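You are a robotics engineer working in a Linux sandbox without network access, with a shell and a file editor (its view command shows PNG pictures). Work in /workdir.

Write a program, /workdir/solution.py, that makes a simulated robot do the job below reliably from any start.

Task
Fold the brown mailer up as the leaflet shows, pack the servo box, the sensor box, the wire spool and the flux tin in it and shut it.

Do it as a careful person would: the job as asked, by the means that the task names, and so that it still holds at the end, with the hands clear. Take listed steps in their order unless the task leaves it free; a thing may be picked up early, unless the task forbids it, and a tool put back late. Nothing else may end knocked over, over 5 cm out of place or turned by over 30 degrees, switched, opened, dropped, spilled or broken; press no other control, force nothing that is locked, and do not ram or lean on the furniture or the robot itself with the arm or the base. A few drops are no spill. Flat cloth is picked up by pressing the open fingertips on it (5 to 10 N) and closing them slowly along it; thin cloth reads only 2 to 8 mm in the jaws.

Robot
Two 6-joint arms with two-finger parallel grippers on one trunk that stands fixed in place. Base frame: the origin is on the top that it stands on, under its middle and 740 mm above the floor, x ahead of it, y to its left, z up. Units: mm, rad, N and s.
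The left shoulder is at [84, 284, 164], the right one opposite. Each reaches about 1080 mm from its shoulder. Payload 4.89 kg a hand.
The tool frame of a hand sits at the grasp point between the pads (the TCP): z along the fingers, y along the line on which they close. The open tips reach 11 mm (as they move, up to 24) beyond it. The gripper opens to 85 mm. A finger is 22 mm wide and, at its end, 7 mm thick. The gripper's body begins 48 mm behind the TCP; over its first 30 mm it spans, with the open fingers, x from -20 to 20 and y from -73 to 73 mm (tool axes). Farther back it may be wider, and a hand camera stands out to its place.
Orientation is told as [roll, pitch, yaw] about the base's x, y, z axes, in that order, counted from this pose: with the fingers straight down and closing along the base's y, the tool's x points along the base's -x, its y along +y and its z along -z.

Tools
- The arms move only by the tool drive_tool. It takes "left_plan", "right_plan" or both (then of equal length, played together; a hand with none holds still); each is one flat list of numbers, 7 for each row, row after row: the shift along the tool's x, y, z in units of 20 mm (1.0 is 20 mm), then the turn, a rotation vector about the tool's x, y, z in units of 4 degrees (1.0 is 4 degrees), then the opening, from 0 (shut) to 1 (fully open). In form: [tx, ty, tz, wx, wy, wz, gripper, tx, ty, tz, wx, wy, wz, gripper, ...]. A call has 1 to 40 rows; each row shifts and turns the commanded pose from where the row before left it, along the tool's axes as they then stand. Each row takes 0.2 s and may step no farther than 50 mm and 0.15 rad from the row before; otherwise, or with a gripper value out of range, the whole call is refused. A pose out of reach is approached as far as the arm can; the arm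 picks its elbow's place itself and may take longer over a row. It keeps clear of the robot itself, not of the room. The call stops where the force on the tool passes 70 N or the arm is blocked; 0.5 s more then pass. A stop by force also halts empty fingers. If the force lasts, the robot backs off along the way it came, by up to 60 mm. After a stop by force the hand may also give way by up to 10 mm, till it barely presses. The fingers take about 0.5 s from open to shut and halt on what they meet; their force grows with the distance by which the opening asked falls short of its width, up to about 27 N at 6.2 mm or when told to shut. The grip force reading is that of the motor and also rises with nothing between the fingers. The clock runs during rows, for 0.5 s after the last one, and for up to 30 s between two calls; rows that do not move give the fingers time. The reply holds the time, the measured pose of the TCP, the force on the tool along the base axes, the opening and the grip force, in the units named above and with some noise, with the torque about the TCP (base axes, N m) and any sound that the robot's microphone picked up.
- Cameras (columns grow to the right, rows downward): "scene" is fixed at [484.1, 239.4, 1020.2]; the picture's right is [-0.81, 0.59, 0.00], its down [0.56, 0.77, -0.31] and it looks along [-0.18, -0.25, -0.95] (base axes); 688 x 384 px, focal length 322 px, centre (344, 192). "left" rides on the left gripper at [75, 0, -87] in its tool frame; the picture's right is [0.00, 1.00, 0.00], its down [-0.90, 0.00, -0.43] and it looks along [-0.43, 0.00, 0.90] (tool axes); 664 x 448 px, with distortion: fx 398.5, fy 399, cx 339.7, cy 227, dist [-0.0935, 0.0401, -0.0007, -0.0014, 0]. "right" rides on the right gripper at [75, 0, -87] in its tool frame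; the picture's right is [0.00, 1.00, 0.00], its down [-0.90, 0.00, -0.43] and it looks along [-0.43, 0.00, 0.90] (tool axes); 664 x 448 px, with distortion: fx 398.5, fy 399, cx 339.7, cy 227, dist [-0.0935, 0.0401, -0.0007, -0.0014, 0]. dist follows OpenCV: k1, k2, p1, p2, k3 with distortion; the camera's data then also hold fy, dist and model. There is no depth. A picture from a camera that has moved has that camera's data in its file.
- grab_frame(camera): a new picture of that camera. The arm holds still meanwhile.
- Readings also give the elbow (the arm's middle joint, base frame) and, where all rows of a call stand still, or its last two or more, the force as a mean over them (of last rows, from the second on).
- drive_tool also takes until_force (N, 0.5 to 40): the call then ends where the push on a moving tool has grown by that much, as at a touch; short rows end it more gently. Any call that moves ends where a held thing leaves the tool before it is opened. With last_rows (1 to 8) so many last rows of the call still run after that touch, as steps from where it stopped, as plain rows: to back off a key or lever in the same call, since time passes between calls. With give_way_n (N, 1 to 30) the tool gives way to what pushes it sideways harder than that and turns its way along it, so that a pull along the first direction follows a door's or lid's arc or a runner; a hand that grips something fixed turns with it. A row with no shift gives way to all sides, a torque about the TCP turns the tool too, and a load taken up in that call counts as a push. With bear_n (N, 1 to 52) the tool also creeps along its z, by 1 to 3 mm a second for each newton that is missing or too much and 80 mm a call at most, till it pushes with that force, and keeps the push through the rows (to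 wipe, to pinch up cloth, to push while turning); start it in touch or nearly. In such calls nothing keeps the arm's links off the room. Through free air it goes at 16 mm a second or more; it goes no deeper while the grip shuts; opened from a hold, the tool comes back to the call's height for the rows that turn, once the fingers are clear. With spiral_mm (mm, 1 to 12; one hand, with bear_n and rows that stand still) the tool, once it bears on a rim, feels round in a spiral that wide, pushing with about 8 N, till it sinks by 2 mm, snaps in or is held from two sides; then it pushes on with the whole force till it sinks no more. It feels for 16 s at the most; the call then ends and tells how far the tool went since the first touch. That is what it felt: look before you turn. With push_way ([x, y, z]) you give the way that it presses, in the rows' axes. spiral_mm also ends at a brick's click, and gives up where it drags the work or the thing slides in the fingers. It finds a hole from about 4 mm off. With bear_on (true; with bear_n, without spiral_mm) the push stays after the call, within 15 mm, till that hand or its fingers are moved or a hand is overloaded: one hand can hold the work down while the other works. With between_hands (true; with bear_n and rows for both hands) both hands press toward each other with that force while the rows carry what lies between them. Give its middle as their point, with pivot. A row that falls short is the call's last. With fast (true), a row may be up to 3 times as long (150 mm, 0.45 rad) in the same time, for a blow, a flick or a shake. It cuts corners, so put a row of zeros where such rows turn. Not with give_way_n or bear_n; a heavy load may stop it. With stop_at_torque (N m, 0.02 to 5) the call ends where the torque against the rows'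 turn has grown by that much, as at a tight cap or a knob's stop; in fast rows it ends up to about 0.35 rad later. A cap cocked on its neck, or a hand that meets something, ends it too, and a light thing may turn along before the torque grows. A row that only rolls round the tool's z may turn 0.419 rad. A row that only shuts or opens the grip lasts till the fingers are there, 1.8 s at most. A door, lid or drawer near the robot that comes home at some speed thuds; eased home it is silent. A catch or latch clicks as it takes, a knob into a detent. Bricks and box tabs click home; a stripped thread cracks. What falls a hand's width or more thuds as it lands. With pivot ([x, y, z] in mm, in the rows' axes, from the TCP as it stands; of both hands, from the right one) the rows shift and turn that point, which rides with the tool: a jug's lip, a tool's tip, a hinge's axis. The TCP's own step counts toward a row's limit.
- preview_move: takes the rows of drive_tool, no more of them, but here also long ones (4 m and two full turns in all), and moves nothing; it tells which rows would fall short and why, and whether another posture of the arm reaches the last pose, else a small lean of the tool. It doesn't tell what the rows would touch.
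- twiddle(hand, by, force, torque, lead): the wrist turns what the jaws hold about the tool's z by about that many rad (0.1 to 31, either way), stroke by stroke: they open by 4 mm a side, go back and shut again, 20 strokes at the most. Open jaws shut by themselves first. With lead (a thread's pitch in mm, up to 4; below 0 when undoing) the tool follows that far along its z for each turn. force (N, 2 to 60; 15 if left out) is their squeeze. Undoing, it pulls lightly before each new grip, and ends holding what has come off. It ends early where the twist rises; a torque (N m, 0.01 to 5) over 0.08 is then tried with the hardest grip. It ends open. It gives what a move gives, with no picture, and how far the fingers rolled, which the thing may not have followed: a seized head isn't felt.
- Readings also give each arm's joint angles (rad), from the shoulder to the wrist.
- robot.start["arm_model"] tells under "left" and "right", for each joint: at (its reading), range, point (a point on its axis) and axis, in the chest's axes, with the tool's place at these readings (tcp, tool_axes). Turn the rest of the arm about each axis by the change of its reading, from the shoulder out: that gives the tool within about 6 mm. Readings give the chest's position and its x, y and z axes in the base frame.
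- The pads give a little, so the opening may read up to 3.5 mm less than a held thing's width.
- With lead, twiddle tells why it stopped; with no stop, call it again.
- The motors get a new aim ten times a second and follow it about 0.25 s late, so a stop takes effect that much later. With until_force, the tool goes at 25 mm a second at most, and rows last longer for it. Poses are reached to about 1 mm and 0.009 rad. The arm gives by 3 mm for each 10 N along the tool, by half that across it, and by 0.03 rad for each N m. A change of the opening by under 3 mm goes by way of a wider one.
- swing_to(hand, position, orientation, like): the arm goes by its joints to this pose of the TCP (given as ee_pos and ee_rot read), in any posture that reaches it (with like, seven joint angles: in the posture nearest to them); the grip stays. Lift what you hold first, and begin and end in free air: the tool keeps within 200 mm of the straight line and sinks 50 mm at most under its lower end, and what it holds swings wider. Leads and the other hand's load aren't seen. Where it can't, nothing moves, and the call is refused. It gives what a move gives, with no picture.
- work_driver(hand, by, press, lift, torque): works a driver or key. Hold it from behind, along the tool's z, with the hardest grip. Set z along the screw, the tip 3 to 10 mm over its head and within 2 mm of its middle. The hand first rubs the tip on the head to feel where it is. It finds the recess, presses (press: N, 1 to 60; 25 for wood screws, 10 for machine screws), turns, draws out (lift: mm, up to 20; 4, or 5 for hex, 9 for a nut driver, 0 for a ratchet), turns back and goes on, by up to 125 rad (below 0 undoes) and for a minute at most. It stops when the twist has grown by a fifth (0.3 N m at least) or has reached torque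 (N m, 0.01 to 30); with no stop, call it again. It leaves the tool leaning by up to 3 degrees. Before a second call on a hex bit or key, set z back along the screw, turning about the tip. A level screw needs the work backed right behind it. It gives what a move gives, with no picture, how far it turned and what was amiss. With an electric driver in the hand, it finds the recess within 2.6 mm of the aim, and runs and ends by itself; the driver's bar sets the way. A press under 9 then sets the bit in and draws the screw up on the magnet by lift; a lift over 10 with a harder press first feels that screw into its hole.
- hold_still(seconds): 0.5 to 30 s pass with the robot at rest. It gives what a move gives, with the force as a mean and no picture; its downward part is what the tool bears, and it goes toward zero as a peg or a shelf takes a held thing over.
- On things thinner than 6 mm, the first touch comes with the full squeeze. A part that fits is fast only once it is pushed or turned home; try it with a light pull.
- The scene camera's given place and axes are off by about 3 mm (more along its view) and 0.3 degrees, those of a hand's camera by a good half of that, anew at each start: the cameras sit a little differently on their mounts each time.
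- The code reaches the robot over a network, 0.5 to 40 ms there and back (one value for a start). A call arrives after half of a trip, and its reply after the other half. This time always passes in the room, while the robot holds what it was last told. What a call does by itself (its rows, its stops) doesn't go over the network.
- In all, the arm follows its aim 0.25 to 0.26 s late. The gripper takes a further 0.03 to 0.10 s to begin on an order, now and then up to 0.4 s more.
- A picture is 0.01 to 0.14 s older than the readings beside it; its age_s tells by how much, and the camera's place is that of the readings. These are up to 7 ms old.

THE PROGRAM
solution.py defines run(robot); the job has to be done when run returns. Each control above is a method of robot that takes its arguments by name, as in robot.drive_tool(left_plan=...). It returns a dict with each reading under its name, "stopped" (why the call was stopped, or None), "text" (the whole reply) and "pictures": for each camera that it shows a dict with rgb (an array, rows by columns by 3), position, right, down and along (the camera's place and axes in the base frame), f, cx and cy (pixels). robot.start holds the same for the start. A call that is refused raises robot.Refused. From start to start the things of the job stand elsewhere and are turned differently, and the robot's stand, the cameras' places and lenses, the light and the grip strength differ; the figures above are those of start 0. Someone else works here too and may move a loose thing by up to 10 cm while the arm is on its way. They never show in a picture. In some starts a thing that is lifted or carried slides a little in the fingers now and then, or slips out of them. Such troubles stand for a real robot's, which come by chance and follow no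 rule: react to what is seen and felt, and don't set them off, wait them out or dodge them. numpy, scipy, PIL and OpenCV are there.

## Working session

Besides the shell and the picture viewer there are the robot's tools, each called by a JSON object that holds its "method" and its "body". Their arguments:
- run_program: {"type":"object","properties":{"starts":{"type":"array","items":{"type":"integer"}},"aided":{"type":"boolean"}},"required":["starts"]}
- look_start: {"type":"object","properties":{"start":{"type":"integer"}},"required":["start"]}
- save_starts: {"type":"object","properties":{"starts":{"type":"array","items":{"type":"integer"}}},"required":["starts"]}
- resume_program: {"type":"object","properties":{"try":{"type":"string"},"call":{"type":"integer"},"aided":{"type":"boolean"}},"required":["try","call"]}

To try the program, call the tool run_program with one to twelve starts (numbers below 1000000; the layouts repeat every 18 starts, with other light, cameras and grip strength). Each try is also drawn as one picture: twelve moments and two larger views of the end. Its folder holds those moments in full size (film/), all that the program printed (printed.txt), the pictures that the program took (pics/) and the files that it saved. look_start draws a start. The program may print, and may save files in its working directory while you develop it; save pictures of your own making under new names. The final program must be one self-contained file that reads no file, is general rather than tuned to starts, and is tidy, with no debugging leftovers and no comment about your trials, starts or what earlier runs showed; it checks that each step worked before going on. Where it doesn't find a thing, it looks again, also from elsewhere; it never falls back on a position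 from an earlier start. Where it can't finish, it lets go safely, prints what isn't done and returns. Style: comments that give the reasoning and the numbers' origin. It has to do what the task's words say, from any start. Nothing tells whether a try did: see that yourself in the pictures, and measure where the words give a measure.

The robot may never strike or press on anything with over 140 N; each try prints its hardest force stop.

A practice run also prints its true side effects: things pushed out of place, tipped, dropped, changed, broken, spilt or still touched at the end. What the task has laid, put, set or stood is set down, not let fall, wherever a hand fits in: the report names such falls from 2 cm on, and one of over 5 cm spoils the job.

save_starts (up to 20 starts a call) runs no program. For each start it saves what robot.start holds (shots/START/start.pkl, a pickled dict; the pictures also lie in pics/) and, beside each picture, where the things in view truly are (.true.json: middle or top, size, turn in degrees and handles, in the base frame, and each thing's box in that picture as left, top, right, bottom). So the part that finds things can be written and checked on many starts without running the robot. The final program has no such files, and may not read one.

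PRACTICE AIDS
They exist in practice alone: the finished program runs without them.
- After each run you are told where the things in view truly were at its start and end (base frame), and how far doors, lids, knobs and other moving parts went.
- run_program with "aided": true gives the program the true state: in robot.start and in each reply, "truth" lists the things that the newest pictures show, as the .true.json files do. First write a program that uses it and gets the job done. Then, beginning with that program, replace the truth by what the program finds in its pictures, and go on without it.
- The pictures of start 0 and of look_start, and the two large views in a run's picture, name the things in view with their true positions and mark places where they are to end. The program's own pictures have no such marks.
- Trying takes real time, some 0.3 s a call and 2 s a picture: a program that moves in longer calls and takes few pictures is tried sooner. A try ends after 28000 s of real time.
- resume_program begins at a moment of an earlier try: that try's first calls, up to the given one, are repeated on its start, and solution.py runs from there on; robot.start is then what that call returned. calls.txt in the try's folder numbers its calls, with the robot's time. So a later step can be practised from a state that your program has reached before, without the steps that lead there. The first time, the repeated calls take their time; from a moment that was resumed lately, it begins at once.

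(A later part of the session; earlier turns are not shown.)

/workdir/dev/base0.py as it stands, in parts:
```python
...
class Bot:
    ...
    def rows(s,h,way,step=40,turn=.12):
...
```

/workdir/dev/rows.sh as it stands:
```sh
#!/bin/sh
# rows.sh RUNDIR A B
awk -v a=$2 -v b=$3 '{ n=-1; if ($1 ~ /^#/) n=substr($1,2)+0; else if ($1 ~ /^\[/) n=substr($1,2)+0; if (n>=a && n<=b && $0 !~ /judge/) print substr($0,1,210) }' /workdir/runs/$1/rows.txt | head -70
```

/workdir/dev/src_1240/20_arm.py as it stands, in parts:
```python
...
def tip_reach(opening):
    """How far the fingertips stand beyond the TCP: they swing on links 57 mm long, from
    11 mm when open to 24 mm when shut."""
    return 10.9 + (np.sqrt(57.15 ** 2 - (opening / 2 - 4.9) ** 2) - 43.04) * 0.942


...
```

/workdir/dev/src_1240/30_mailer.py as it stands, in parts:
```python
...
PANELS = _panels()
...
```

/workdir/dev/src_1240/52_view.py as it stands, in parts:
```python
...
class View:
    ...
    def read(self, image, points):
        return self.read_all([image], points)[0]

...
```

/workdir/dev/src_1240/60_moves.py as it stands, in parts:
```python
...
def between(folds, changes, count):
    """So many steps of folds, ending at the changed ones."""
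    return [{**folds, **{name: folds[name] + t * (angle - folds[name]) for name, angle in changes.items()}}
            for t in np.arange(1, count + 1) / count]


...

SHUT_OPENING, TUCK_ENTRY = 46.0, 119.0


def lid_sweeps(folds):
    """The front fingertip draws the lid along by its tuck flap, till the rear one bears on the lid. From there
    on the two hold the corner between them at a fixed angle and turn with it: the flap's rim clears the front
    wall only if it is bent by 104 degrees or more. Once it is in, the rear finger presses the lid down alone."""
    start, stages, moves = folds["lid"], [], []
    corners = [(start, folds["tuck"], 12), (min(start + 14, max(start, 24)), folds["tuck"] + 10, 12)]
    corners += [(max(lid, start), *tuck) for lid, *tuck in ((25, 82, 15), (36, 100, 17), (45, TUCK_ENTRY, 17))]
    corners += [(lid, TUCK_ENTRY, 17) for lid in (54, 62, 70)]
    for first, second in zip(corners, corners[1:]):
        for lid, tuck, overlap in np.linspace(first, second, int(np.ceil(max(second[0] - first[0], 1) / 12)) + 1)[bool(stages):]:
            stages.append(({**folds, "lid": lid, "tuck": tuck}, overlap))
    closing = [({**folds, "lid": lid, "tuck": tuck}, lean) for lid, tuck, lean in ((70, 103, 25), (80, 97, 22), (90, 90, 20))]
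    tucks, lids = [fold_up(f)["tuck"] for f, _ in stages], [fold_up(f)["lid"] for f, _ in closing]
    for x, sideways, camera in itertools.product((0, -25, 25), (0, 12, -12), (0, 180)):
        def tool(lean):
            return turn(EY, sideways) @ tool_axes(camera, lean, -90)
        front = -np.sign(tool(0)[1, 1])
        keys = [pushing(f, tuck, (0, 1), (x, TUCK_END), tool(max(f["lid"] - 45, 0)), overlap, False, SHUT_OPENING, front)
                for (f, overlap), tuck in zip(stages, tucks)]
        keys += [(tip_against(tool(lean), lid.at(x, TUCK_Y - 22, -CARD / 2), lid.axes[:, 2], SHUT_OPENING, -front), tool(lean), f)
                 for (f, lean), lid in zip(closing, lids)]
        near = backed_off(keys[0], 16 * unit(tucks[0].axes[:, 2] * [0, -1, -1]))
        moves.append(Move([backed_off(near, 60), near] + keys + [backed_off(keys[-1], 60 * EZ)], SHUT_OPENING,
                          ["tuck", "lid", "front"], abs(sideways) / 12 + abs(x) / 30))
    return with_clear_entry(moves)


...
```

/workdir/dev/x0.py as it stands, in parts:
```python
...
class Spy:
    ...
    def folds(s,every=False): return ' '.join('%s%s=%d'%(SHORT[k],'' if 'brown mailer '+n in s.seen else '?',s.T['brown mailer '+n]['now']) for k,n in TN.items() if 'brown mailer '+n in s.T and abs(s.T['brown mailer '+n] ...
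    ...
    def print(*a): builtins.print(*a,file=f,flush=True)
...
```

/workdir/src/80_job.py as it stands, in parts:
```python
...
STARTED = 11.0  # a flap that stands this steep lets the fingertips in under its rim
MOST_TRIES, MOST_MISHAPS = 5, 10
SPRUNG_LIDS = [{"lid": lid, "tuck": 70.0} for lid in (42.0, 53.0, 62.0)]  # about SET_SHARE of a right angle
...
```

```bash
cd /workdir; sed -n 1,161p src/30_mailer.py
```

```text
# ---------------------------------------------------------------------------- the mailer
class Slab:
    """A convex outline in the x-y plane of a frame, so thick to either side."""

    def __init__(self, origin, axes, outline, half):
        self.origin, self.axes, self.half = np.asarray(origin, float), axes, half
        self.outline = np.asarray(outline, float)
        edges = np.roll(self.outline, -1, 0) - self.outline
        normals = unit(edges[:, ::-1] * [1, -1])
        if normals[0] @ (self.outline[0] - self.outline.mean(0)) < 0:
            normals = -normals
        self.normals, self.offsets = normals, _dot(normals, self.outline)
        facing = np.vstack([axes[:, 2], normals @ axes[:, :2].T])
        self.planes = np.column_stack([facing, facing @ self.origin + np.r_[0, self.offsets]])

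    def at(self, x, y, z=0.0):
        return self.origin + self.axes @ [x, y, z]

    def corners(self, z=0.0):
        return self.origin + self.outline @ self.axes[:, :2].T + z * self.axes[:, 2]

    def grown(self, by):
        return Slab(self.origin, self.axes, self.outline + by * (self.normals + np.roll(self.normals, 1, 0)), self.half + by)

    def distance(self, points):
        heights = self.planes[:, :3] @ points.reshape(-1, 3).T - self.planes[:, 3:]
        beside, above = heights[1:].max(0), np.abs(heights[0]) - self.half
        outside = np.sqrt(np.maximum(beside, 0) ** 2 + np.maximum(above, 0) ** 2)
        return (outside + np.minimum(np.maximum(beside, above), 0)).reshape(points.shape[:-1])

    def met_by(self, eye, points):
        """Which of the rays from an eye through some points meet this slab."""
        rays = points - eye
        share = (self.origin - eye) @ self.axes[:, 2] / (rays @ self.axes[:, 2] + 1e-9)
        return (share > 0) & (self.distance(eye + share[:, None] * rays) < 0)


def rectangle(x0, x1, y0, y1):
    return [(x0, y0), (x1, y0), (x1, y1), (x0, y1)]


def slab_gap(slabs, centres, radii):
    distance = np.full(centres.shape[:-1], 1e3)
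    for slab in slabs:
        distance = np.minimum(distance, slab.distance(centres))
    return (distance - radii).min(-1)


# The blank, as measured in the hand cameras' pictures. Its frame has the origin under the
# middle of the floor panel, x along the long side and y toward the lid.
CARD = 3.0
WALL_Y, SIDE_X, EAR_X, WING_X = 56.4, 93.2, 90.0, 82.0
WALL_HEIGHT = 58.1
LID_Y, TUCK_Y, TUCK_END = 114.4, 224.1, 277.0
TOP_X, INNER_X, INNER_END = 151.3, 158.2, 214.0
DOUBLE_WALL_X = SIDE_X - (INNER_X - TOP_X) / 2
BOX_HEIGHT = WALL_HEIGHT + CARD
SIDES = (1, -1)


def _panels():
    """name: (parent, a point of its crease, the way it points from there, outline)."""
    tuck = [(78, TUCK_Y), (78, 255), (75, 266), (67, 274), (56, TUCK_END)]
    panels = {
        "floor": (None, (0, 0), (0, 1), rectangle(-SIDE_X, SIDE_X, -WALL_Y, WALL_Y)),
        "front": ("floor", (0, -WALL_Y), (0, -1), rectangle(-EAR_X, EAR_X, -WALL_Y - WALL_HEIGHT, -WALL_Y)),
        "back": ("floor", (0, WALL_Y), (0, 1), rectangle(-EAR_X, EAR_X, WALL_Y, LID_Y)),
        "lid": ("back", (0, LID_Y), (0, 1), rectangle(-83, 83, LID_Y, TUCK_Y)),
        "tuck": ("lid", (0, TUCK_Y), (0, 1), tuck + [(-x, y) for x, y in tuck[::-1]]),
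    }
    ear = np.array([(EAR_X, 60), (141.5, 60), (141.5, 97), (117, 111), (EAR_X, 112)])
    wing = np.array([(WING_X, 116), (100, 123), (110, 131), (120, 143), (132, 165), (132, 202), (WING_X, 219)])
    inner = np.array([(INNER_X, -54), (INNER_END, -51), (INNER_END, 51), (INNER_X, 54)])
    for s in SIDES:
        flip = np.array([s, 1])
        panels["front ear", s] = ("front", (s * EAR_X, -86), (s, 0), ear * flip * [1, -1])
        panels["back ear", s] = ("back", (s * EAR_X, 86), (s, 0), ear * flip)
        panels["wing", s] = ("lid", (s * WING_X, 180), (s, 0), wing * flip)
        panels["outer", s] = ("floor", (s * SIDE_X, 0), (s, 0), rectangle(SIDE_X, TOP_X, -58, 58) * flip)
        panels["top", s] = (("outer", s), (s * TOP_X, 0), (s, 0), rectangle(TOP_X, INNER_X, -54, 54) * flip)
        panels["inner", s] = (("top", s), (s * INNER_X, 0), (s, 0), inner * flip)
    return panels


PANELS = _panels()
FLAT = {name: 0.0 for name in PANELS}


def fold_up(folds, origin=np.zeros(3), axes=np.eye(3)):
    """The panels as slabs for these crease angles. Each slab keeps the flat blank's x and y
    as its own coordinates, and its z points out of the card's inner face."""
    slabs = {}
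    for name, (parent, crease, way, outline) in PANELS.items():
        if parent is None:
            slabs[name] = Slab(origin + axes[:, 2] * CARD / 2, axes, outline, CARD / 2)
        else:
            R = slabs[parent].axes @ turn((way[1], -way[0], 0), folds[name])
            slabs[name] = Slab(slabs[parent].at(*crease) - R @ [*crease, 0], R, outline, CARD / 2)
    return slabs


def double_wall(s):
    return [(name, s) for name in ("outer", "top", "inner", "front ear", "back ear")]


def latched(folds, s):
    """A side flap that is rolled in but not caught springs out to about 50 degrees."""
    return folds["outer", s] > 78


def shut(folds):
    """So does a lid whose tuck flap is not in."""
    return folds["lid"] > 78


def held_fast(folds):
    """The creases that are kept at a right angle by the box itself."""
    if shut(folds):
        return list(PANELS)[1:]
    return [name for s in SIDES if latched(folds, s) for name in double_wall(s)]


def rim_points(folds):
    """Points along the outlines of all panels, in the mailer's frame."""
    points = []
    for slab in fold_up(folds).values():
        corners = slab.corners()
        for a, b in zip(corners, np.roll(corners, -1, 0)):
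            points += list(np.linspace(a, b, int(length(b - a) / 40) + 1, endpoint=False))
    return np.array(points)


def placed(places, points):
    """Points of the mailer's frame in the base frame, for an array of places (x, y, yaw)."""
    axes = Rotation.from_rotvec(np.radians(places[:, 2:]) * EZ).as_matrix()
    return places[:, None] * [1, 1, 0] + points @ np.swapaxes(axes, 1, 2), axes


class Mailer:
    """Where the mailer stands on the table, and how far each crease is folded."""

    def __init__(self, x, y, yaw, folds=FLAT):
        self.origin, self.yaw, self.folds = np.array([x, y, 0.0]), wrap(yaw), dict(folds)
        self.place, self.axes = np.array([x, y, self.yaw]), turn(EZ, yaw)

    def moved(self, x, y, yaw):
        return Mailer(x, y, yaw, self.folds)

    def folded(self, changes):
        return Mailer(*self.origin[:2], self.yaw, {**self.folds, **changes})

    def slabs(self):
        return fold_up(self.folds, self.origin, self.axes)

    def to_base(self, p, R):
        return self.origin + p @ self.axes.T, self.axes @ R

    def from_base(self, p):
        return (p - self.origin) @ self.axes
```

```bash
cd /workdir; cat > dev/tucks.py <<'E'
import glob,re,sys
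for f in sorted(glob.glob('/workdir/runs/*/rows.txt')):
    d=f.split('/')[-2]
    if d[:3]<sys.argv[1]: continue
    st={}; L=open(f).read().split('\n'); left=0; out=''
    for l in L:
        if l.startswith(' #'):
            for k,v in re.findall(r' ([a-z]+[+-]?)=(-?\d+)',l): st[k]=int(v)
            if left:
                left-=1
                A=[[float(x) for x in a.split()] for a in re.findall(r'\[([-\d. e]+)\]',l)]
                if left<5 and A[0][2]>90: out+=' | y%5.1f z%5.1f F%4.1f,%4.1f b%d l%d t%3d%s'%(A[0][1]-A[3][1],A[0][2],A[1][1],A[1][2],st['back'],st['lid'],st['tuck'],'*' if 'stopped' in l else ' ')
                if not left: print(out,'dy %.1f'%A[3][1])
        elif l.endswith('tuck the lid in'): left=6; out='%-11s l%3d t%d w%d/%d'%(d[:3]+d[9:],st['lid'],st['tuck'],st['w+'],st['w-'])
E
python3 dev/tucks.py 044
```

```text
04523       l-27 t59 w94/93 | y-17.1 z117.3 F-1.8, 2.1 b88 l52 t114  | y-16.9 z117.4 F-1.9, 2.6 b88 l52 t114  | y-31.1 z 94.2 F-0.2, 1.5 b88 l67 t113  | y-37.9 z 97.3 F 0.3, 2.0 b88 l64 t106* dy 2.0
04528       l-22 t59 w96/95 | y-19.3 z116.7 F-2.2, 4.9 b89 l54 t114  | y-19.3 z116.7 F-2.3, 4.6 b89 l54 t114  | y-31.4 z 92.0 F-3.4, 2.7 b89 l71 t115  | y-41.3 z 97.3 F 0.0, 1.0 b89 l69 t102* dy 0.9
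04529       l-24 t59 w94/93 | y-17.9 z117.7 F-1.6, 3.5 b89 l50 t115  | y-17.9 z117.7 F-1.1, 3.1 b89 l50 t115  | y-30.3 z 95.1 F-2.0, 2.7 b89 l66 t115  | y-54.2 z103.7 F 1.7, 1.7 b89 l65 t 99  dy 1.0
04536       l-22 t59 w94/92 | y-15.2 z119.0 F-0.7, 2.8 b88 l50 t116  | y-15.3 z119.0 F-1.5, 2.9 b88 l50 t116  | y-27.6 z 95.7 F-3.0, 3.2 b88 l66 t117  | y-51.5 z105.1 F 2.8, 1.6 b88 l64 t104  dy 0.0
04536       l 91 t88 w94/92 | y-17.8 z116.5 F 0.5, 0.1 b91 l91 t 88  | y-17.8 z116.5 F-0.0, 0.1 b91 l91 t 88  | y-30.1 z 94.2 F 0.3,-0.9 b91 l91 t 88  | y-54.2 z103.2 F 0.6,-0.4 b91 l91 t 88  dy 1.7
04838       l-24 t58 w94/94 | y-14.1 z120.1 F-1.7, 4.0 b87 l51 t115  | y-14.0 z120.1 F-1.1, 3.2 b87 l51 t115  | y-27.2 z 97.0 F-0.8, 3.7 b87 l67 t115  | y-39.1 z102.6 F-0.8, 1.4 b87 l62 t 92* dy 1.4
04838       l 53 t58 w94/94 | y-16.6 z119.3 F-3.0, 1.0 b91 l50 t119  | y-16.6 z119.3 F-2.6, 1.3 b91 l50 t119  | y-30.0 z 95.8 F-3.2, 1.3 b91 l66 t119  | y-52.8 z104.3 F-0.1, 0.9 b91 l65 t105  dy 1.8
04843       l-25 t59 w93/93 | y-12.4 z121.0 F-1.1, 2.2 b87 l48 t117  | y-12.5 z121.1 F-0.7, 2.5 b87 l48 t117  | y-26.4 z 98.8 F-1.6, 3.1 b87 l63 t119  | y-48.7 z106.9 F 0.0, 1.6 b91 l62 t 88  dy 1.0
04843       l 53 t61 w93/93 | y-15.5 z118.7 F-2.7, 0.9 b91 l50 t121  | y-15.7 z119.2 F-3.1, 1.3 b91 l50 t120  | y-29.6 z 97.4 F-3.4, 1.0 b91 l65 t120  | y-51.7 z105.7 F 0.2, 0.2 b91 l64 t105  dy 2.0
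04844       l-25 t58 w93/95 | y-14.8 z118.3 F-1.8, 3.6 b88 l53 t116  | y-14.8 z118.3 F-1.0, 3.2 b88 l53 t116  | y-27.9 z 94.7 F-1.8, 3.5 b88 l69 t116  | y-38.7 z100.1 F-0.8, 2.3 b88 l67 t101* dy -0.9Traceback (most recent call last):
  File "/workdir/dev/tucks.py", line 14, in <module>
    elif l.endswith('tuck the lid in'): left=6; out='%-11s l%3d t%d w%d/%d'%(d[:3]+d[9:],st['lid'],st['tuck'],st['w+'],st['w-'])
                                                                                                              ~~^^^^^^
KeyError: 'w+'
```

```bash
cd /workdir; sed -i 's/st={};/st=__import__("collections").defaultdict(int);/; s/left<5 and/left in(4,2,1) and/' dev/tucks.py; python3 dev/tucks.py 048; dev/rows.sh 052_start59 681 700
```

```text
04838       l-24 t58 w94/94 | y-14.1 z120.1 F-1.7, 4.0 b87 l51 t115  | y-27.2 z 97.0 F-0.8, 3.7 b87 l67 t115  | y-39.1 z102.6 F-0.8, 1.4 b87 l62 t 92* dy 1.4
04838       l 53 t58 w94/94 | y-16.6 z119.3 F-3.0, 1.0 b91 l50 t119  | y-30.0 z 95.8 F-3.2, 1.3 b91 l66 t119  | y-52.8 z104.3 F-0.1, 0.9 b91 l65 t105  dy 1.8
04843       l-25 t59 w93/93 | y-12.4 z121.0 F-1.1, 2.2 b87 l48 t117  | y-26.4 z 98.8 F-1.6, 3.1 b87 l63 t119  | y-48.7 z106.9 F 0.0, 1.6 b91 l62 t 88  dy 1.0
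04843       l 53 t61 w93/93 | y-15.5 z118.7 F-2.7, 0.9 b91 l50 t121  | y-29.6 z 97.4 F-3.4, 1.0 b91 l65 t120  | y-51.7 z105.7 F 0.2, 0.2 b91 l64 t105  dy 2.0
04844       l-25 t58 w93/95 | y-14.8 z118.3 F-1.8, 3.6 b88 l53 t116  | y-27.9 z 94.7 F-1.8, 3.5 b88 l69 t116  | y-38.7 z100.1 F-0.8, 2.3 b88 l67 t101* dy -0.9
04847       l-24 t59 w0/94 | y-11.5 z122.6 F-2.1, 3.7 b84 l51 t114  | y-25.6 z101.4 F-2.4, 2.0 b84 l65 t114  | y-46.4 z109.1 F-0.4, 0.8 b84 l65 t 84  dy 0.6
04847       l 54 t59 w-8/94 | y-11.5 z122.9 F-3.4, 1.6 b87 l51 t117  | y-27.3 z100.4 F-3.0, 0.3 b87 l67 t117  | y-48.0 z108.3 F 0.7, 0.4 b87 l66 t 99  dy 2.2
04847       l 89 t89 w-23/94 | y-13.1 z119.5 F-0.5,-0.7 b87 l89 t 89  | y-28.0 z 98.9 F 0.4, 1.2 b87 l89 t 89  | y-50.5 z107.0 F-0.8,-0.9 b87 l89 t 89  dy 1.9
04847       l 90 t88 w-23/94 | y-11.8 z121.7 F 0.9,-1.1 b87 l89 t 89  | y-27.1 z 99.1 F 0.2, 0.7 b87 l89 t 89  | y-50.4 z107.1 F 0.4, 0.1 b87 l89 t 89  dy 1.8
04847       l 90 t88 w-23/94 | y-11.0 z121.8 F-0.5, 0.4 b87 l89 t 89  | y-25.1 z 99.1 F 0.6, 0.8 b87 l89 t 89  | y-47.2 z107.1 F-0.0,-0.4 b87 l89 t 89  dy 0.6
04850       l-29 t58 w93/94 | y -8.4 z126.9 F-0.2, 4.1 b84 l47 t113  | y-12.6 z122.9 F-0.8, 2.8 b85 l50 t113  | y-26.3 z 99.3 F-1.5, 2.9 b85 l66 t114  dy 2.6
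04850       l 53 t60 w93/94 | y-18.4 z119.5 F-2.4, 1.6 b89 l53 t113  | y-32.3 z 96.8 F-2.2, 0.6 b89 l68 t111  | y-53.5 z105.0 F-0.2,-0.2 b89 l68 t102  dy 3.3
04852       l-23 t58 w93/93 | y-17.4 z118.5 F-0.4, 2.1 b87 l52 t112  | y-29.8 z 94.5 F-0.8, 3.6 b87 l68 t113  | y-40.9 z100.3 F-1.0, 1.8 b87 l67 t100* dy 0.7
05169       l-19 t58 w93/94 | y-14.2 z121.5 F-0.4, 2.9 b86 l52 t114  | y-27.4 z 97.7 F-1.4, 3.0 b86 l68 t115  | y-48.1 z108.7 F 2.0, 0.9 b86 l66 t 99  dy 0.8
05173       l-18 t58 w92/92 | y-13.6 z120.5 F-2.3, 2.8 b84 l52 t115  | y-28.1 z 97.8 F-2.1, 2.6 b84 l68 t115  | y-49.2 z109.7 F 1.3, 1.2 b84 l62 t103  dy 0.7
05183       l-25 t57 w97/97 | y-13.6 z118.8 F-2.2, 2.8 b85 l54 t113  | y-13.5 z119.0 F-1.7, 3.0 b85 l54 t113  | y-26.4 z 96.6 F-1.7, 2.4 b85 l69 t114  dy -1.5
05259       l-22 t58 w93/92 | y-12.9 z122.3 F-1.5, 2.9 b86 l49 t115  | y-26.8 z100.0 F 0.7, 1.6 b86 l64 t115  | y-49.4 z108.8 F 0.0, 1.0 b86 l64 t 83  dy 1.5
05259       l 53 t59 w93/92 | y-11.9 z122.8 F-2.9, 2.3 b89 l51 t120  | y-27.6 z100.4 F-2.5, 0.6 b89 l65 t118  | y-48.3 z108.4 F 0.2, 0.7 b89 l65 t 83  dy 2.2
05259       l 54 t61 w93/92 | y-12.3 z122.8 F-2.0,-0.1 b89 l51 t118  | y-27.1 z100.4 F-1.6, 1.1 b89 l66 t117  | y-47.9 z107.9 F-0.4, 0.6 b89 l66 t 82  dy 2.1
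05259       l 54 t60 w93/92 | y-12.2 z121.1 F-3.2, 1.5 b88 l51 t119  | y-27.0 z 99.2 F-2.8, 0.0 b88 l65 t118  | y-49.3 z107.6 F-0.8, 0.1 b88 l65 t 80  dy 1.2
05259       l 54 t60 w93/92 | y-13.3 z122.2 F-2.1, 1.4 b88 l55 t114  | y-27.3 z 98.4 F-2.4, 0.5 b88 l70 t114  | y-48.5 z108.2 F 0.6,-0.8 b88 l70 t 99  dy 1.5
05262       l-25 t59 w94/93 | y-14.8 z119.7 F-0.3, 3.8 b88 l50 t116  | y-28.1 z 96.0 F 0.3, 3.8 b88 l67 t116  | y-50.5 z106.9 F 1.7, 2.7 b90 l64 t102  dy 0.2
05264       l-22 t59 w94/93 | y-16.3 z118.7 F-1.0, 4.3 b87 l53 t114  | y-29.5 z 93.9 F-1.9, 3.1 b87 l71 t114  | y-51.8 z106.1 F 1.0, 0.8 b87 l69 t100  dy 0.5
05268       l-21 t59 w93/93 | y -9.9 z121.0 F-0.3, 3.2 b85 l49 t118  | y-23.4 z 98.6 F-2.7, 3.8 b85 l65 t119  | y-45.2 z106.7 F 0.2, 1.9 b85 l63 t 90  dy -2.4
05268       l 53 t63 w93/93 | y-13.7 z121.6 F-3.0, 1.2 b90 l48 t122  | y-28.1 z 98.5 F-2.7, 1.0 b90 l65 t122  | y-49.5 z107.0 F-0.6, 0.8 b90 l63 t105  dy 2.1
[681 t1341]   prepared right [ -1.8 -43.8 146.3] [-20.4  18.8 -96.1] hold (array([104.8,  15. ,  75.2]), array([-37.5,   0. , -92.7])) cpu 41 real 871 mem 243
[681 t1341] tuck the lid in
 #682 r t1344 [ -2.1 -48.1 160.7] F [0.5 0.2 1. ] w46.1  H [-0.4  1.  31.9] [2.2 1.5] -0   
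 #683 r t1348 [  3.1 -11.8 122.2] F [ 1.5 -2.1  1.4] w46.4 lid=55 tuck=114 w+=93 H [ 0.3  0.5 32.2] [2.2 1.5] -0   
 #684 r t1349 [  3.1 -11.8 122.2] F [ 0.6 -2.2  1. ] w46.4  H [ 1.6  1.7 32.6] [2.2 1.5] -0   
 #685 r t1352 [  6.3 -25.8  98.4] F [-1.4 -2.4  0.5] w46.4 lid=70 H [ 0.4  1.5 32.2] [2.2 1.5] -0   
 #686 r t1354 [ -4.3 -47.  108.2] F [-0.7  0.6 -0.8] w46.3 lid=70 tuck=99 H [ 1.2  1.  31.7] [2.2 1.5] -0   
 #687 r t1357 [ -4.7 -55.2  74.2] F [-0.5 -0.6  1.1] w46.3 lid=94 tuck=84 H [ 0.5  0.8 31.6] [2.2 1.5] -0   
 #688 r t1358 [ -5.1 -54.6  71.7] F [-0.6  0.2  1.2] w46.3 lid=96 tuck=82 H [ 1.6  1.5 30.7] [2.2 1.5] -0   
 #689 r t1360 [ -4.7 -54.2  70.3] F [-0.3 -0.1  3.3] w46.2 lid=96 tuck=82 H [ 1.6  0.5 31.4] [2.2 1.5] -0   
 #690 r t1361 [ -4.5 -54.1  70. ] F [-2.9 -2.1  9.2] w46.2  H [ 1.8  1.2 32. ] [2.2 1.5] -0   
 #691 r t1362 [ -4.5 -53.8  69.8] F [-4.1 -2.  12.2] w46.8  H [ 1.2  0.7 30.4] [2.2 1.5] -0   
 #692 r t1375 [ -4.2 -53.8  69.8] F [-3.4 -2.  11.8] w46.8  H [ 0.7  0.9 31. ] [2.2 1.5] -0   
 #693 r t1376 [ -5.4 -54.3  74.1] F [ 0.1 -0.1 -0.2] w45.9  H [ 0.9  0.7 31.1] [2.2 1.5] -0   
 #694 r t1378 [ -5.4 -54.3 141.5] F [0.4 1.5 0.3] w45.9 back=85 H [ 0.7  1.2 31.8] [2.2 1.5] -0   
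 #695 l t1380 [105.8  16.   77.6] F [ 0.7 -0.3 -0.1] w64.1  H [-0.2 -1.3  0.4] [1.2 1.3] -0  stopped in row 6 (left hand): the held thing left the tool; the commanded pose is now the measured one 
 #696 l t1380 [105.4  16.   82.6] F [-0.1 -0.2  0.5] w64.1  H [ 0.5 -0.4  0.2] [1.2 1.3] -0   
 #697 l t1382 [139.   14.9 168. ] F [ 0.2 -0.1 -0.2] w64.1  H [ 0.2  0.5 -1. ] [1.2 1.3] -0   
 #698 l t1383 [111.3  18.6 247.7] F [-0.4  0.1  0.6] w64.1  H [-0.2 -0.  -0.3] [1.2 1.3] -0   
[699 t1383]     might_be [False False False] calls 2
 #700 r t1388 [ 110.5 -146.8  263.7] F [ 0.  -0.3  0.1] w45.9  H [-0.5 -0.9  0.3] [1.2 1.3] -0   
```

```bash
cd /workdir; cat > /tmp/a.py <<'E'
exec(open('/workdir/dev/rp.py').read())
F={k:90. for k in PANELS}; F['floor']=0
for b in (85,86,87,88,89,90):
    F.update(back=b,lid=-22,tuck=58)
    m=[m for m in lid_sweeps(F) if m.cost==0][0]
    out=[]
    for k in (-7,-5,-4,-3,-2):
        p,R=m.p[k],m.R[k]; e=tip_reach(46); y=R[:,1]*np.sign(R[1,1])
        out+=[p[1:],(p+e*R[:,2]-30*y)[1:],'|']
    print(b,*out)
E
python3 /tmp/a.py; grep -h "look\|glance" runs/052_start59/log.txt | tail -14 | cut -c1-140; grep -n "def pushing" -A22 src/60_moves.py
```

```text
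85 [-10.9 121.2] [-37.2  95.4] | [-25.2  98.9] [-43.3  66.8] | [-47.3 107.4] [-65.4  75.3] | [-52.2  94.7] [-72.   63.6] | [-54.9  80.7] [-75.7  50.3] |
86 [-12.5 119.7] [-38.8  93.8] | [-26.3  97.2] [-44.5  65.1] | [-49.  106.1] [-67.1  74. ] | [-53.7  93.3] [-73.5  62.2] | [-56.   79.2] [-76.9  48.9] |
87 [-14.2 118.1] [-40.4  92.3] | [-27.5  95.6] [-45.6  63.5] | [-50.6 104.8] [-68.7  72.7] | [-55.1  91.9] [-74.9  60.8] | [-57.2  77.8] [-78.1  47.4] |
88 [-15.8 116.5] [-42.   90.7] | [-28.6  93.9] [-46.7  61.8] | [-52.2 103.4] [-70.4  71.3] | [-56.4  90.4] [-76.2  59.3] | [-58.3  76.3] [-79.2  45.9] |
89 [-17.3 114.9] [-43.6  89.1] | [-29.7  92.2] [-47.8  60.1] | [-53.8 102. ] [-72.   69.9] | [-57.8  89. ] [-77.6  57.9] | [-59.4  74.8] [-80.3  44.4] |
90 [-18.8 113.3] [-45.1  87.4] | [-30.8  90.5] [-48.9  58.4] | [-55.4 100.6] [-73.5  68.5] | [-59.1  87.5] [-78.9  56.4] | [-60.5  73.3] [-81.4  42.9] |
[575 t1159]     glance m1.00 s0.02 moved [-1.3 -1.6 -0.1] err [ 1.9 -1.  -0.3] tuck=60(-8) w+=94(+5) 
[584 t1170]     glance m0.98 s0.00 moved [-0.1 -1.1 -0.4] err [ 1.8 -1.1 -0.7] tuck=60(-9) w+=94(+5) 
[607 t1215]     look err [2.6 0.9 0.5] lid=54(+3) tuck=62(-7) w+=94(+5) 
[609 t1219]     glance m1.00 s0.01 moved [-1.  -1.6 -0.1] err [ 1.8 -0.8  0.4] tuck=62(-7) w+=94(+5) 
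[617 t1228]     glance m0.98 s0.01 moved [-1.1 -1.1 -0.2] err [ 1.  -2.1  0.2] tuck=62(-6) w+=94(+5) 
[638 t1270]     look err [1.8 1.5 0.4] lid=54(+2) tuck=61(-6) w+=94(+5) 
[640 t1275]     glance m1.00 s0.00 moved [-1.  -1.9 -0.1] err [ 1.2 -0.5  0.3] tuck=61(-6) w+=94(+4) 
[649 t1285]     glance m1.00 s0.00 moved [-0.4 -0.7 -0.2] err [ 1.9 -1.2  0.1] tuck=61(-5) w+=94(+4) 
[670 t1328]     look err [1.9 0.9 0.4] lid=54(+1) tuck=60(-5) w+=94(+4) 
[672 t1332]     glance m0.98 s0.00 moved [-1.3 -1.7 -0.1] err [ 0.9 -0.9  0.3] tuck=60(-5) w+=94(+4) 
[680 t1341]     glance m1.00 s0.00 moved [-3.1  0.  -0.2] err [-2.2 -1.5  0.1] tuck=60(-5) w+=94(+4) 
[701 t1388]     look err [ 0.5 -0.2  0.1] lid=97(-7) tuck=82(+8) 
[703 t1390]     glance m0.78 s0.00 moved [-0.1  2.2 -0.3] err [ 0.1  1.9 -0.1]  
[711 t1402]     look err [ 1.7  1.  -0.1] lid=97(-7) tuck=82(+8) 
61:def pushing(folds, slab, way, edge, R, overlap, rides, *finger):
62-    """The key at which the fingers push a panel at the point edge of its free rim, reaching
63-    past the rim by overlap. If the rim rides on fingers that stand steeper than the panel,
64-    the overlap is taken along them."""
65-    rim, inward = slab.at(*edge, -CARD / 2), slab.axes[:, 2]
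66-    along = slab.axes[:, :2] @ way
67-    if rides and R[:, 2] @ inward < 0:
68-        across = np.cross(along, inward)
69-        along = -unit(R[:, 2] - across * (R[:, 2] @ across))
70-        inward = np.cross(across, along)
71-    return tip_against(R, rim - overlap * along, inward, *finger), R, folds
72-
73-
74-def backed_off(key, by, folds=None):
75-    """The key moved by a vector, or by a distance back along the fingers."""
76-    p, R, own = key
77-    return p + (by if np.ndim(by) else -by * R[:, 2]), R, folds or own
78-
79-
80-def pressing(tips, R, opening, cost, folds=None, touches=()):
81-    key = tips - tip_reach(opening) * R[:, 2], R, folds
82-    above = backed_off(key, 8 * EZ)
83-    return Move([backed_off(above, 90), backed_off(above, 30), above, key], opening, touches, cost)
```

```bash
cd /workdir; cat > /tmp/e.py <<'E'
from dev.sub import *
between('src/60_moves.py','SHUT_OPENING, TUCK_ENTRY = 46.0, 119.0','    tucks, lids = ','''SHUT_OPENING, TUCK_ENTRY = 46.0, 119.0
BACK_DRAWN = 89.0  # however the back wall leans at rest, the lid draws it up against the side walls as it comes over


def lid_sweeps(folds):
    """The front fingertip draws the lid along by its tuck flap, till the rear one bears on the lid. From there
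    on the two hold the corner between them at a fixed angle and turn with it: the flap's rim clears the front
    wall only if it is bent by 104 degrees or more. Once it is in, the rear finger presses the lid down alone."""
    drawn, start, stages, moves = {**folds, "back": BACK_DRAWN}, folds["lid"] + folds["back"] - BACK_DRAWN, [], []
    corners = [(min(start + 14, max(start, 24)), folds["tuck"] + 10, 12)]
    corners += [(max(lid, start), *tuck) for lid, *tuck in ((25, 82, 15), (36, 100, 17), (45, TUCK_ENTRY, 17))]
    corners += [(lid, TUCK_ENTRY, 17) for lid in (54, 62, 70)]
    corners = [(folds["lid"], folds["tuck"], 12, folds["back"])] + [(*corner, BACK_DRAWN) for corner in corners]
    for first, second in zip(corners, corners[1:]):
        for lid, tuck, overlap, back in np.linspace(first, second, int(np.ceil(max(second[0] - first[0], 1) / 12)) + 1)[bool(stages):]:
            stages.append(({**folds, "back": back, "lid": lid, "tuck": tuck}, overlap))
    closing = [({**drawn, "lid": lid, "tuck": tuck}, lean) for lid, tuck, lean in ((70, 103, 25), (80, 97, 22), (90, 90, 20))]
''')
sub('src/80_job.py','MOST_TRIES, MOST_MISHAPS = 5, 10','MOST_TRIES, MOST_MISHAPS = 6, 10')
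E
PYTHONPATH=. python3 /tmp/e.py; python3 /tmp/a.py | head -2; grep -n "self.rng" src/74_work.py; sed -n '/\[7[0-9] t/,$p' runs/052_start62/log.txt | grep -v judge | head -60 | cut -c1-220
```

```text
85 [-17.3 114.9] [-43.6  89.1] | [-29.7  92.2] [-47.8  60.1] | [-53.8 102. ] [-72.   69.9] | [-57.8  89. ] [-77.6  57.9] | [-59.4  74.8] [-80.3  44.4] |
86 [-17.3 114.9] [-43.6  89.1] | [-29.7  92.2] [-47.8  60.1] | [-53.8 102. ] [-72.   69.9] | [-57.8  89. ] [-77.6  57.9] | [-59.4  74.8] [-80.3  44.4] |
16:        self.rng = np.random.default_rng(2)
374:        for shift in self.rng.normal(size=(400, 3)) * [1, 1, 0.6] * np.linspace(60, 220, 400)[:, None]:
[71 t137]     look err [ 0.8 -0.2 -0.1] tuck=31(+1) 
[71 t137]   slide right drag [ -92.2 -184.2   -0.1] [-204.2  -58.2   -0.1] 10
[77 t151]     glance m1.00 s0.01 moved [ 0.1  1.6 -0.2] err [ 0.9  0.5 -0.3]  
[88 t173]     look err [0.2 0.9 0.1] back=-0(-11) lid=0(+17) BAD
[88 t173]   slide right drag [-135.8 -141.2   -1.9] [-219.8  -43.2   -1.9] 8
[90 t180]     glance m1.00 s0.00 moved [ 0.1 -0.2  0.1] err [0.3 0.7 0.2] back=-0(-11) BAD
[102 t201]     look err [0.3 0.8 0.1] back=0(-11) lid=-0(+17) BAD
[105 t208]     glance m0.85 s0.02 moved [-1.2 -0.5  0.2] err [-0.9  0.3  0.3] back=0(-11) lid=-0(+17) BAD
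[113 t221]     glance m0.91 s0.00 moved [ 0.4 -0.8 -0.1] err [-0.4 -0.5  0.3] back=0(-11) lid=-0(+17) BAD
[114 t221]   prepared right [ -32.  -105.9   68.8] [   0.    0. -100.] hold (array([-27. ,  37.4,  25.8]), array([ -0. , -46.9, -88.3])) cpu 20 real 152 mem 244
[114 t221] start the front wall
[125 t242]     look err [0.4 0.7 0. ] front=24(-1) back=0(-10) lid=-0(+17) BAD
[127 t244]     glance m0.66 s0.00 moved [-0.1 -0.4  0. ] err [0.3 0.3 0. ] back=0(-10) lid=-0(+17) BAD
[128 t244]   prepared right [ -50.  -124.3   32.9] [ -0.   25.9 -96.6] hold (array([-27. ,  37.4,  25.8]), array([ -0. , -46.9, -88.3])) cpu 20 real 168 mem 244
[128 t244] fold the front wall
[135 t272]     look err [-0.  -0.3  0.2] front=86(-0) back=0(-10) lid=-0(+17) fe+=-9(+0) fe-=-12(+0) BAD
[135 t272]   slide right clamp [-158.  -100.3   -3.8] [-326.    39.7  191.2] 12
[142 t286]     glance m0.93 s0.02 moved [-0.5 -0.2  0.1] err [-0.5 -0.4  0.2] back=0(-11) BAD
[154 t308]     glance m0.89 s0.02 moved [-0.7  0.3  0.1] err [-0.3 -0.  -0.7]  
[162 t319]     glance m0.37 s0.02 moved [0. 0. 0.] err [-0.3 -0.  -0.7] lid=0(+17) BAD
[162 t319] (the mailer does not look as it did)
[167 t325]     look err [-1.5 -0.2 -0.4] back=-0(-9) lid=0(+17) BAD
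[169 t332]     glance m1.00 s0.02 moved [-0.3 -0.7 -0.1] err [-1.   0.4 -0.5] back=-0(-8) lid=0(+17) BAD
[177 t342]     glance m0.41 s0.01 moved [0. 0. 0.] err [-1.3 -0.6 -0.5] back=-0(-8) lid=0(+17) BAD
[178 t342]   prepared right [-26.8 277.2  42.2] [-34.2 -39.7 -85.2] hold (array([-185.,  -10.,   23.]), array([   0.,    0., -100.])) cpu 24 real 226 mem 244
[178 t342] raise the back wall
[193 t377]     look err [-0.6  1.2  0.5] back=53(+1) tuck=31(-2) 
[198 t387]     glance m0.87 s0.01 moved [-1.3  1.9 -0. ] err [ 0.3 -1.  -0.5]  
[206 t397]     glance m0.96 s0.00 moved [ 0.9 -1.5  0. ] err [-1.4 -0.1 -0.5]  
[207 t397]   prepared right [ -1.7 184.3 186.6] [ -0.  -61.6 -78.8] hold (array([-43.1, -26.4,  29.2]), array([ 12.9,  22.4, -96.6])) cpu 30 real 269 mem 244
[207 t397] fold the back wall
[217 t436]     look err [-1.8  1.3  0.2] back=80(-17) lid=-23(+23) tuck=24(+3) be+=-1(+0) be-=-1(+0) BAD
[221 t441]     glance m0.77 s0.02 moved [-0.5  1.8 -0. ] err [-0.6 -0.7  0.2] back=79(-17) lid=-23(+23) BAD
[229 t451]     glance m0.90 s0.01 moved [ 0.1 -1.7 -0. ] err [-1.4  1.2  0.2] back=79(-16) lid=-23(+23) BAD
[230 t451]   prepared right [ -1.7 159.9 199.9] [ -0.  -61.6 -78.8] hold (array([-43.1, -26.4,  29.2]), array([ 12.9,  22.4, -96.6])) cpu 32 real 310 mem 244
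[230 t451] fold the back wall
[241 t491]     look err [-0.9  0.7 -0.5] back=80(-29) lid=-23(+46) tuck=3(+0) be+=-1(+0) be-=-3(+4) BAD
[241 t491] (the hands find no way to fold the back wall)
[246 t504]     look err [-1.1  0.3 -0.5] back=80(-28) lid=-23(+47) tuck=27(-24) BAD
[246 t504] (the hands find no way to fold the back wall)
[254 t534]     look err [-1.3  0.2 -0.4] back=80(-28) lid=-23(+47) tuck=27(-24) BAD
[254 t534] (the hands find no way to fold the back wall)
[257 t538]     look err [-1.2  0.1 -0.4] back=80(-28) lid=-23(+47) tuck=27(-24) BAD
[257 t538] (the hands find no way to fold the back wall)
[265 t566]     look err [-0.8  0.2 -0.4] back=80(-28) lid=-23(+47) tuck=27(-24) BAD
[265 t566] (the hands find no way to fold the back wall)
[268 t570]     look err [-0.6  0.1 -0.4] back=80(-28) lid=-23(+47) tuck=27(-23) BAD
[268 t570] (the hands find no way to fold the back wall)
[276 t595]     look err [-0.8  0.1 -0.4] back=80(-28) lid=-23(+47) tuck=27(-23) BAD
[276 t595] (the hands find no way to fold the back wall)
[279 t601]     look err [-0.7  0.  -0.4] back=80(-28) lid=-23(+47) tuck=27(-23) BAD
[279 t601] (the hands find no way to fold the back wall)
[287 t626]     look err [-0.6  0.2 -0.4] back=80(-28) lid=-23(+47) tuck=27(-23) BAD
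[287 t626]   slide left clamp [-330.3   38.9 -170.4] [-246.3   66.9  174.6] 4
[291 t638]     glance m0.74 s0.00 moved [-0.3  0.5  0.1] err [-0.5 -0.3 -0.3] back=80(-28) lid=-23(+47) tuck=27(-23) BAD
[302 t654]     glance m0.90 s0.00 moved [-0.5  1.2  0.1] err [-0.1 -1.1 -0.3] back=78(-25) lid=-24(+47) be-=-3(+4) BAD
[310 t668]     glance m0.89 s0.03 moved [ 0.1 -2.2 -0.3] err [-0.3  0.1 -0.5] back=78(-28) lid=-24(+47) tuck=27(-23) BAD
[311 t668]   prepared right [-35.  152.4 202.2] [ -0.  -61.6 -78.8] hold (array([-43.1, -26.4,  29.2]), array([ 12.9,  22.4, -96.6])) cpu 65 real 456 mem 244
[311 t668] fold the back wall
[321 t709]     look err [-1.8  1.4 -0.5] back=81(-22) lid=-23(+34) tuck=8(+0) be+=-3(+0) be-=-5(+3) BAD
```

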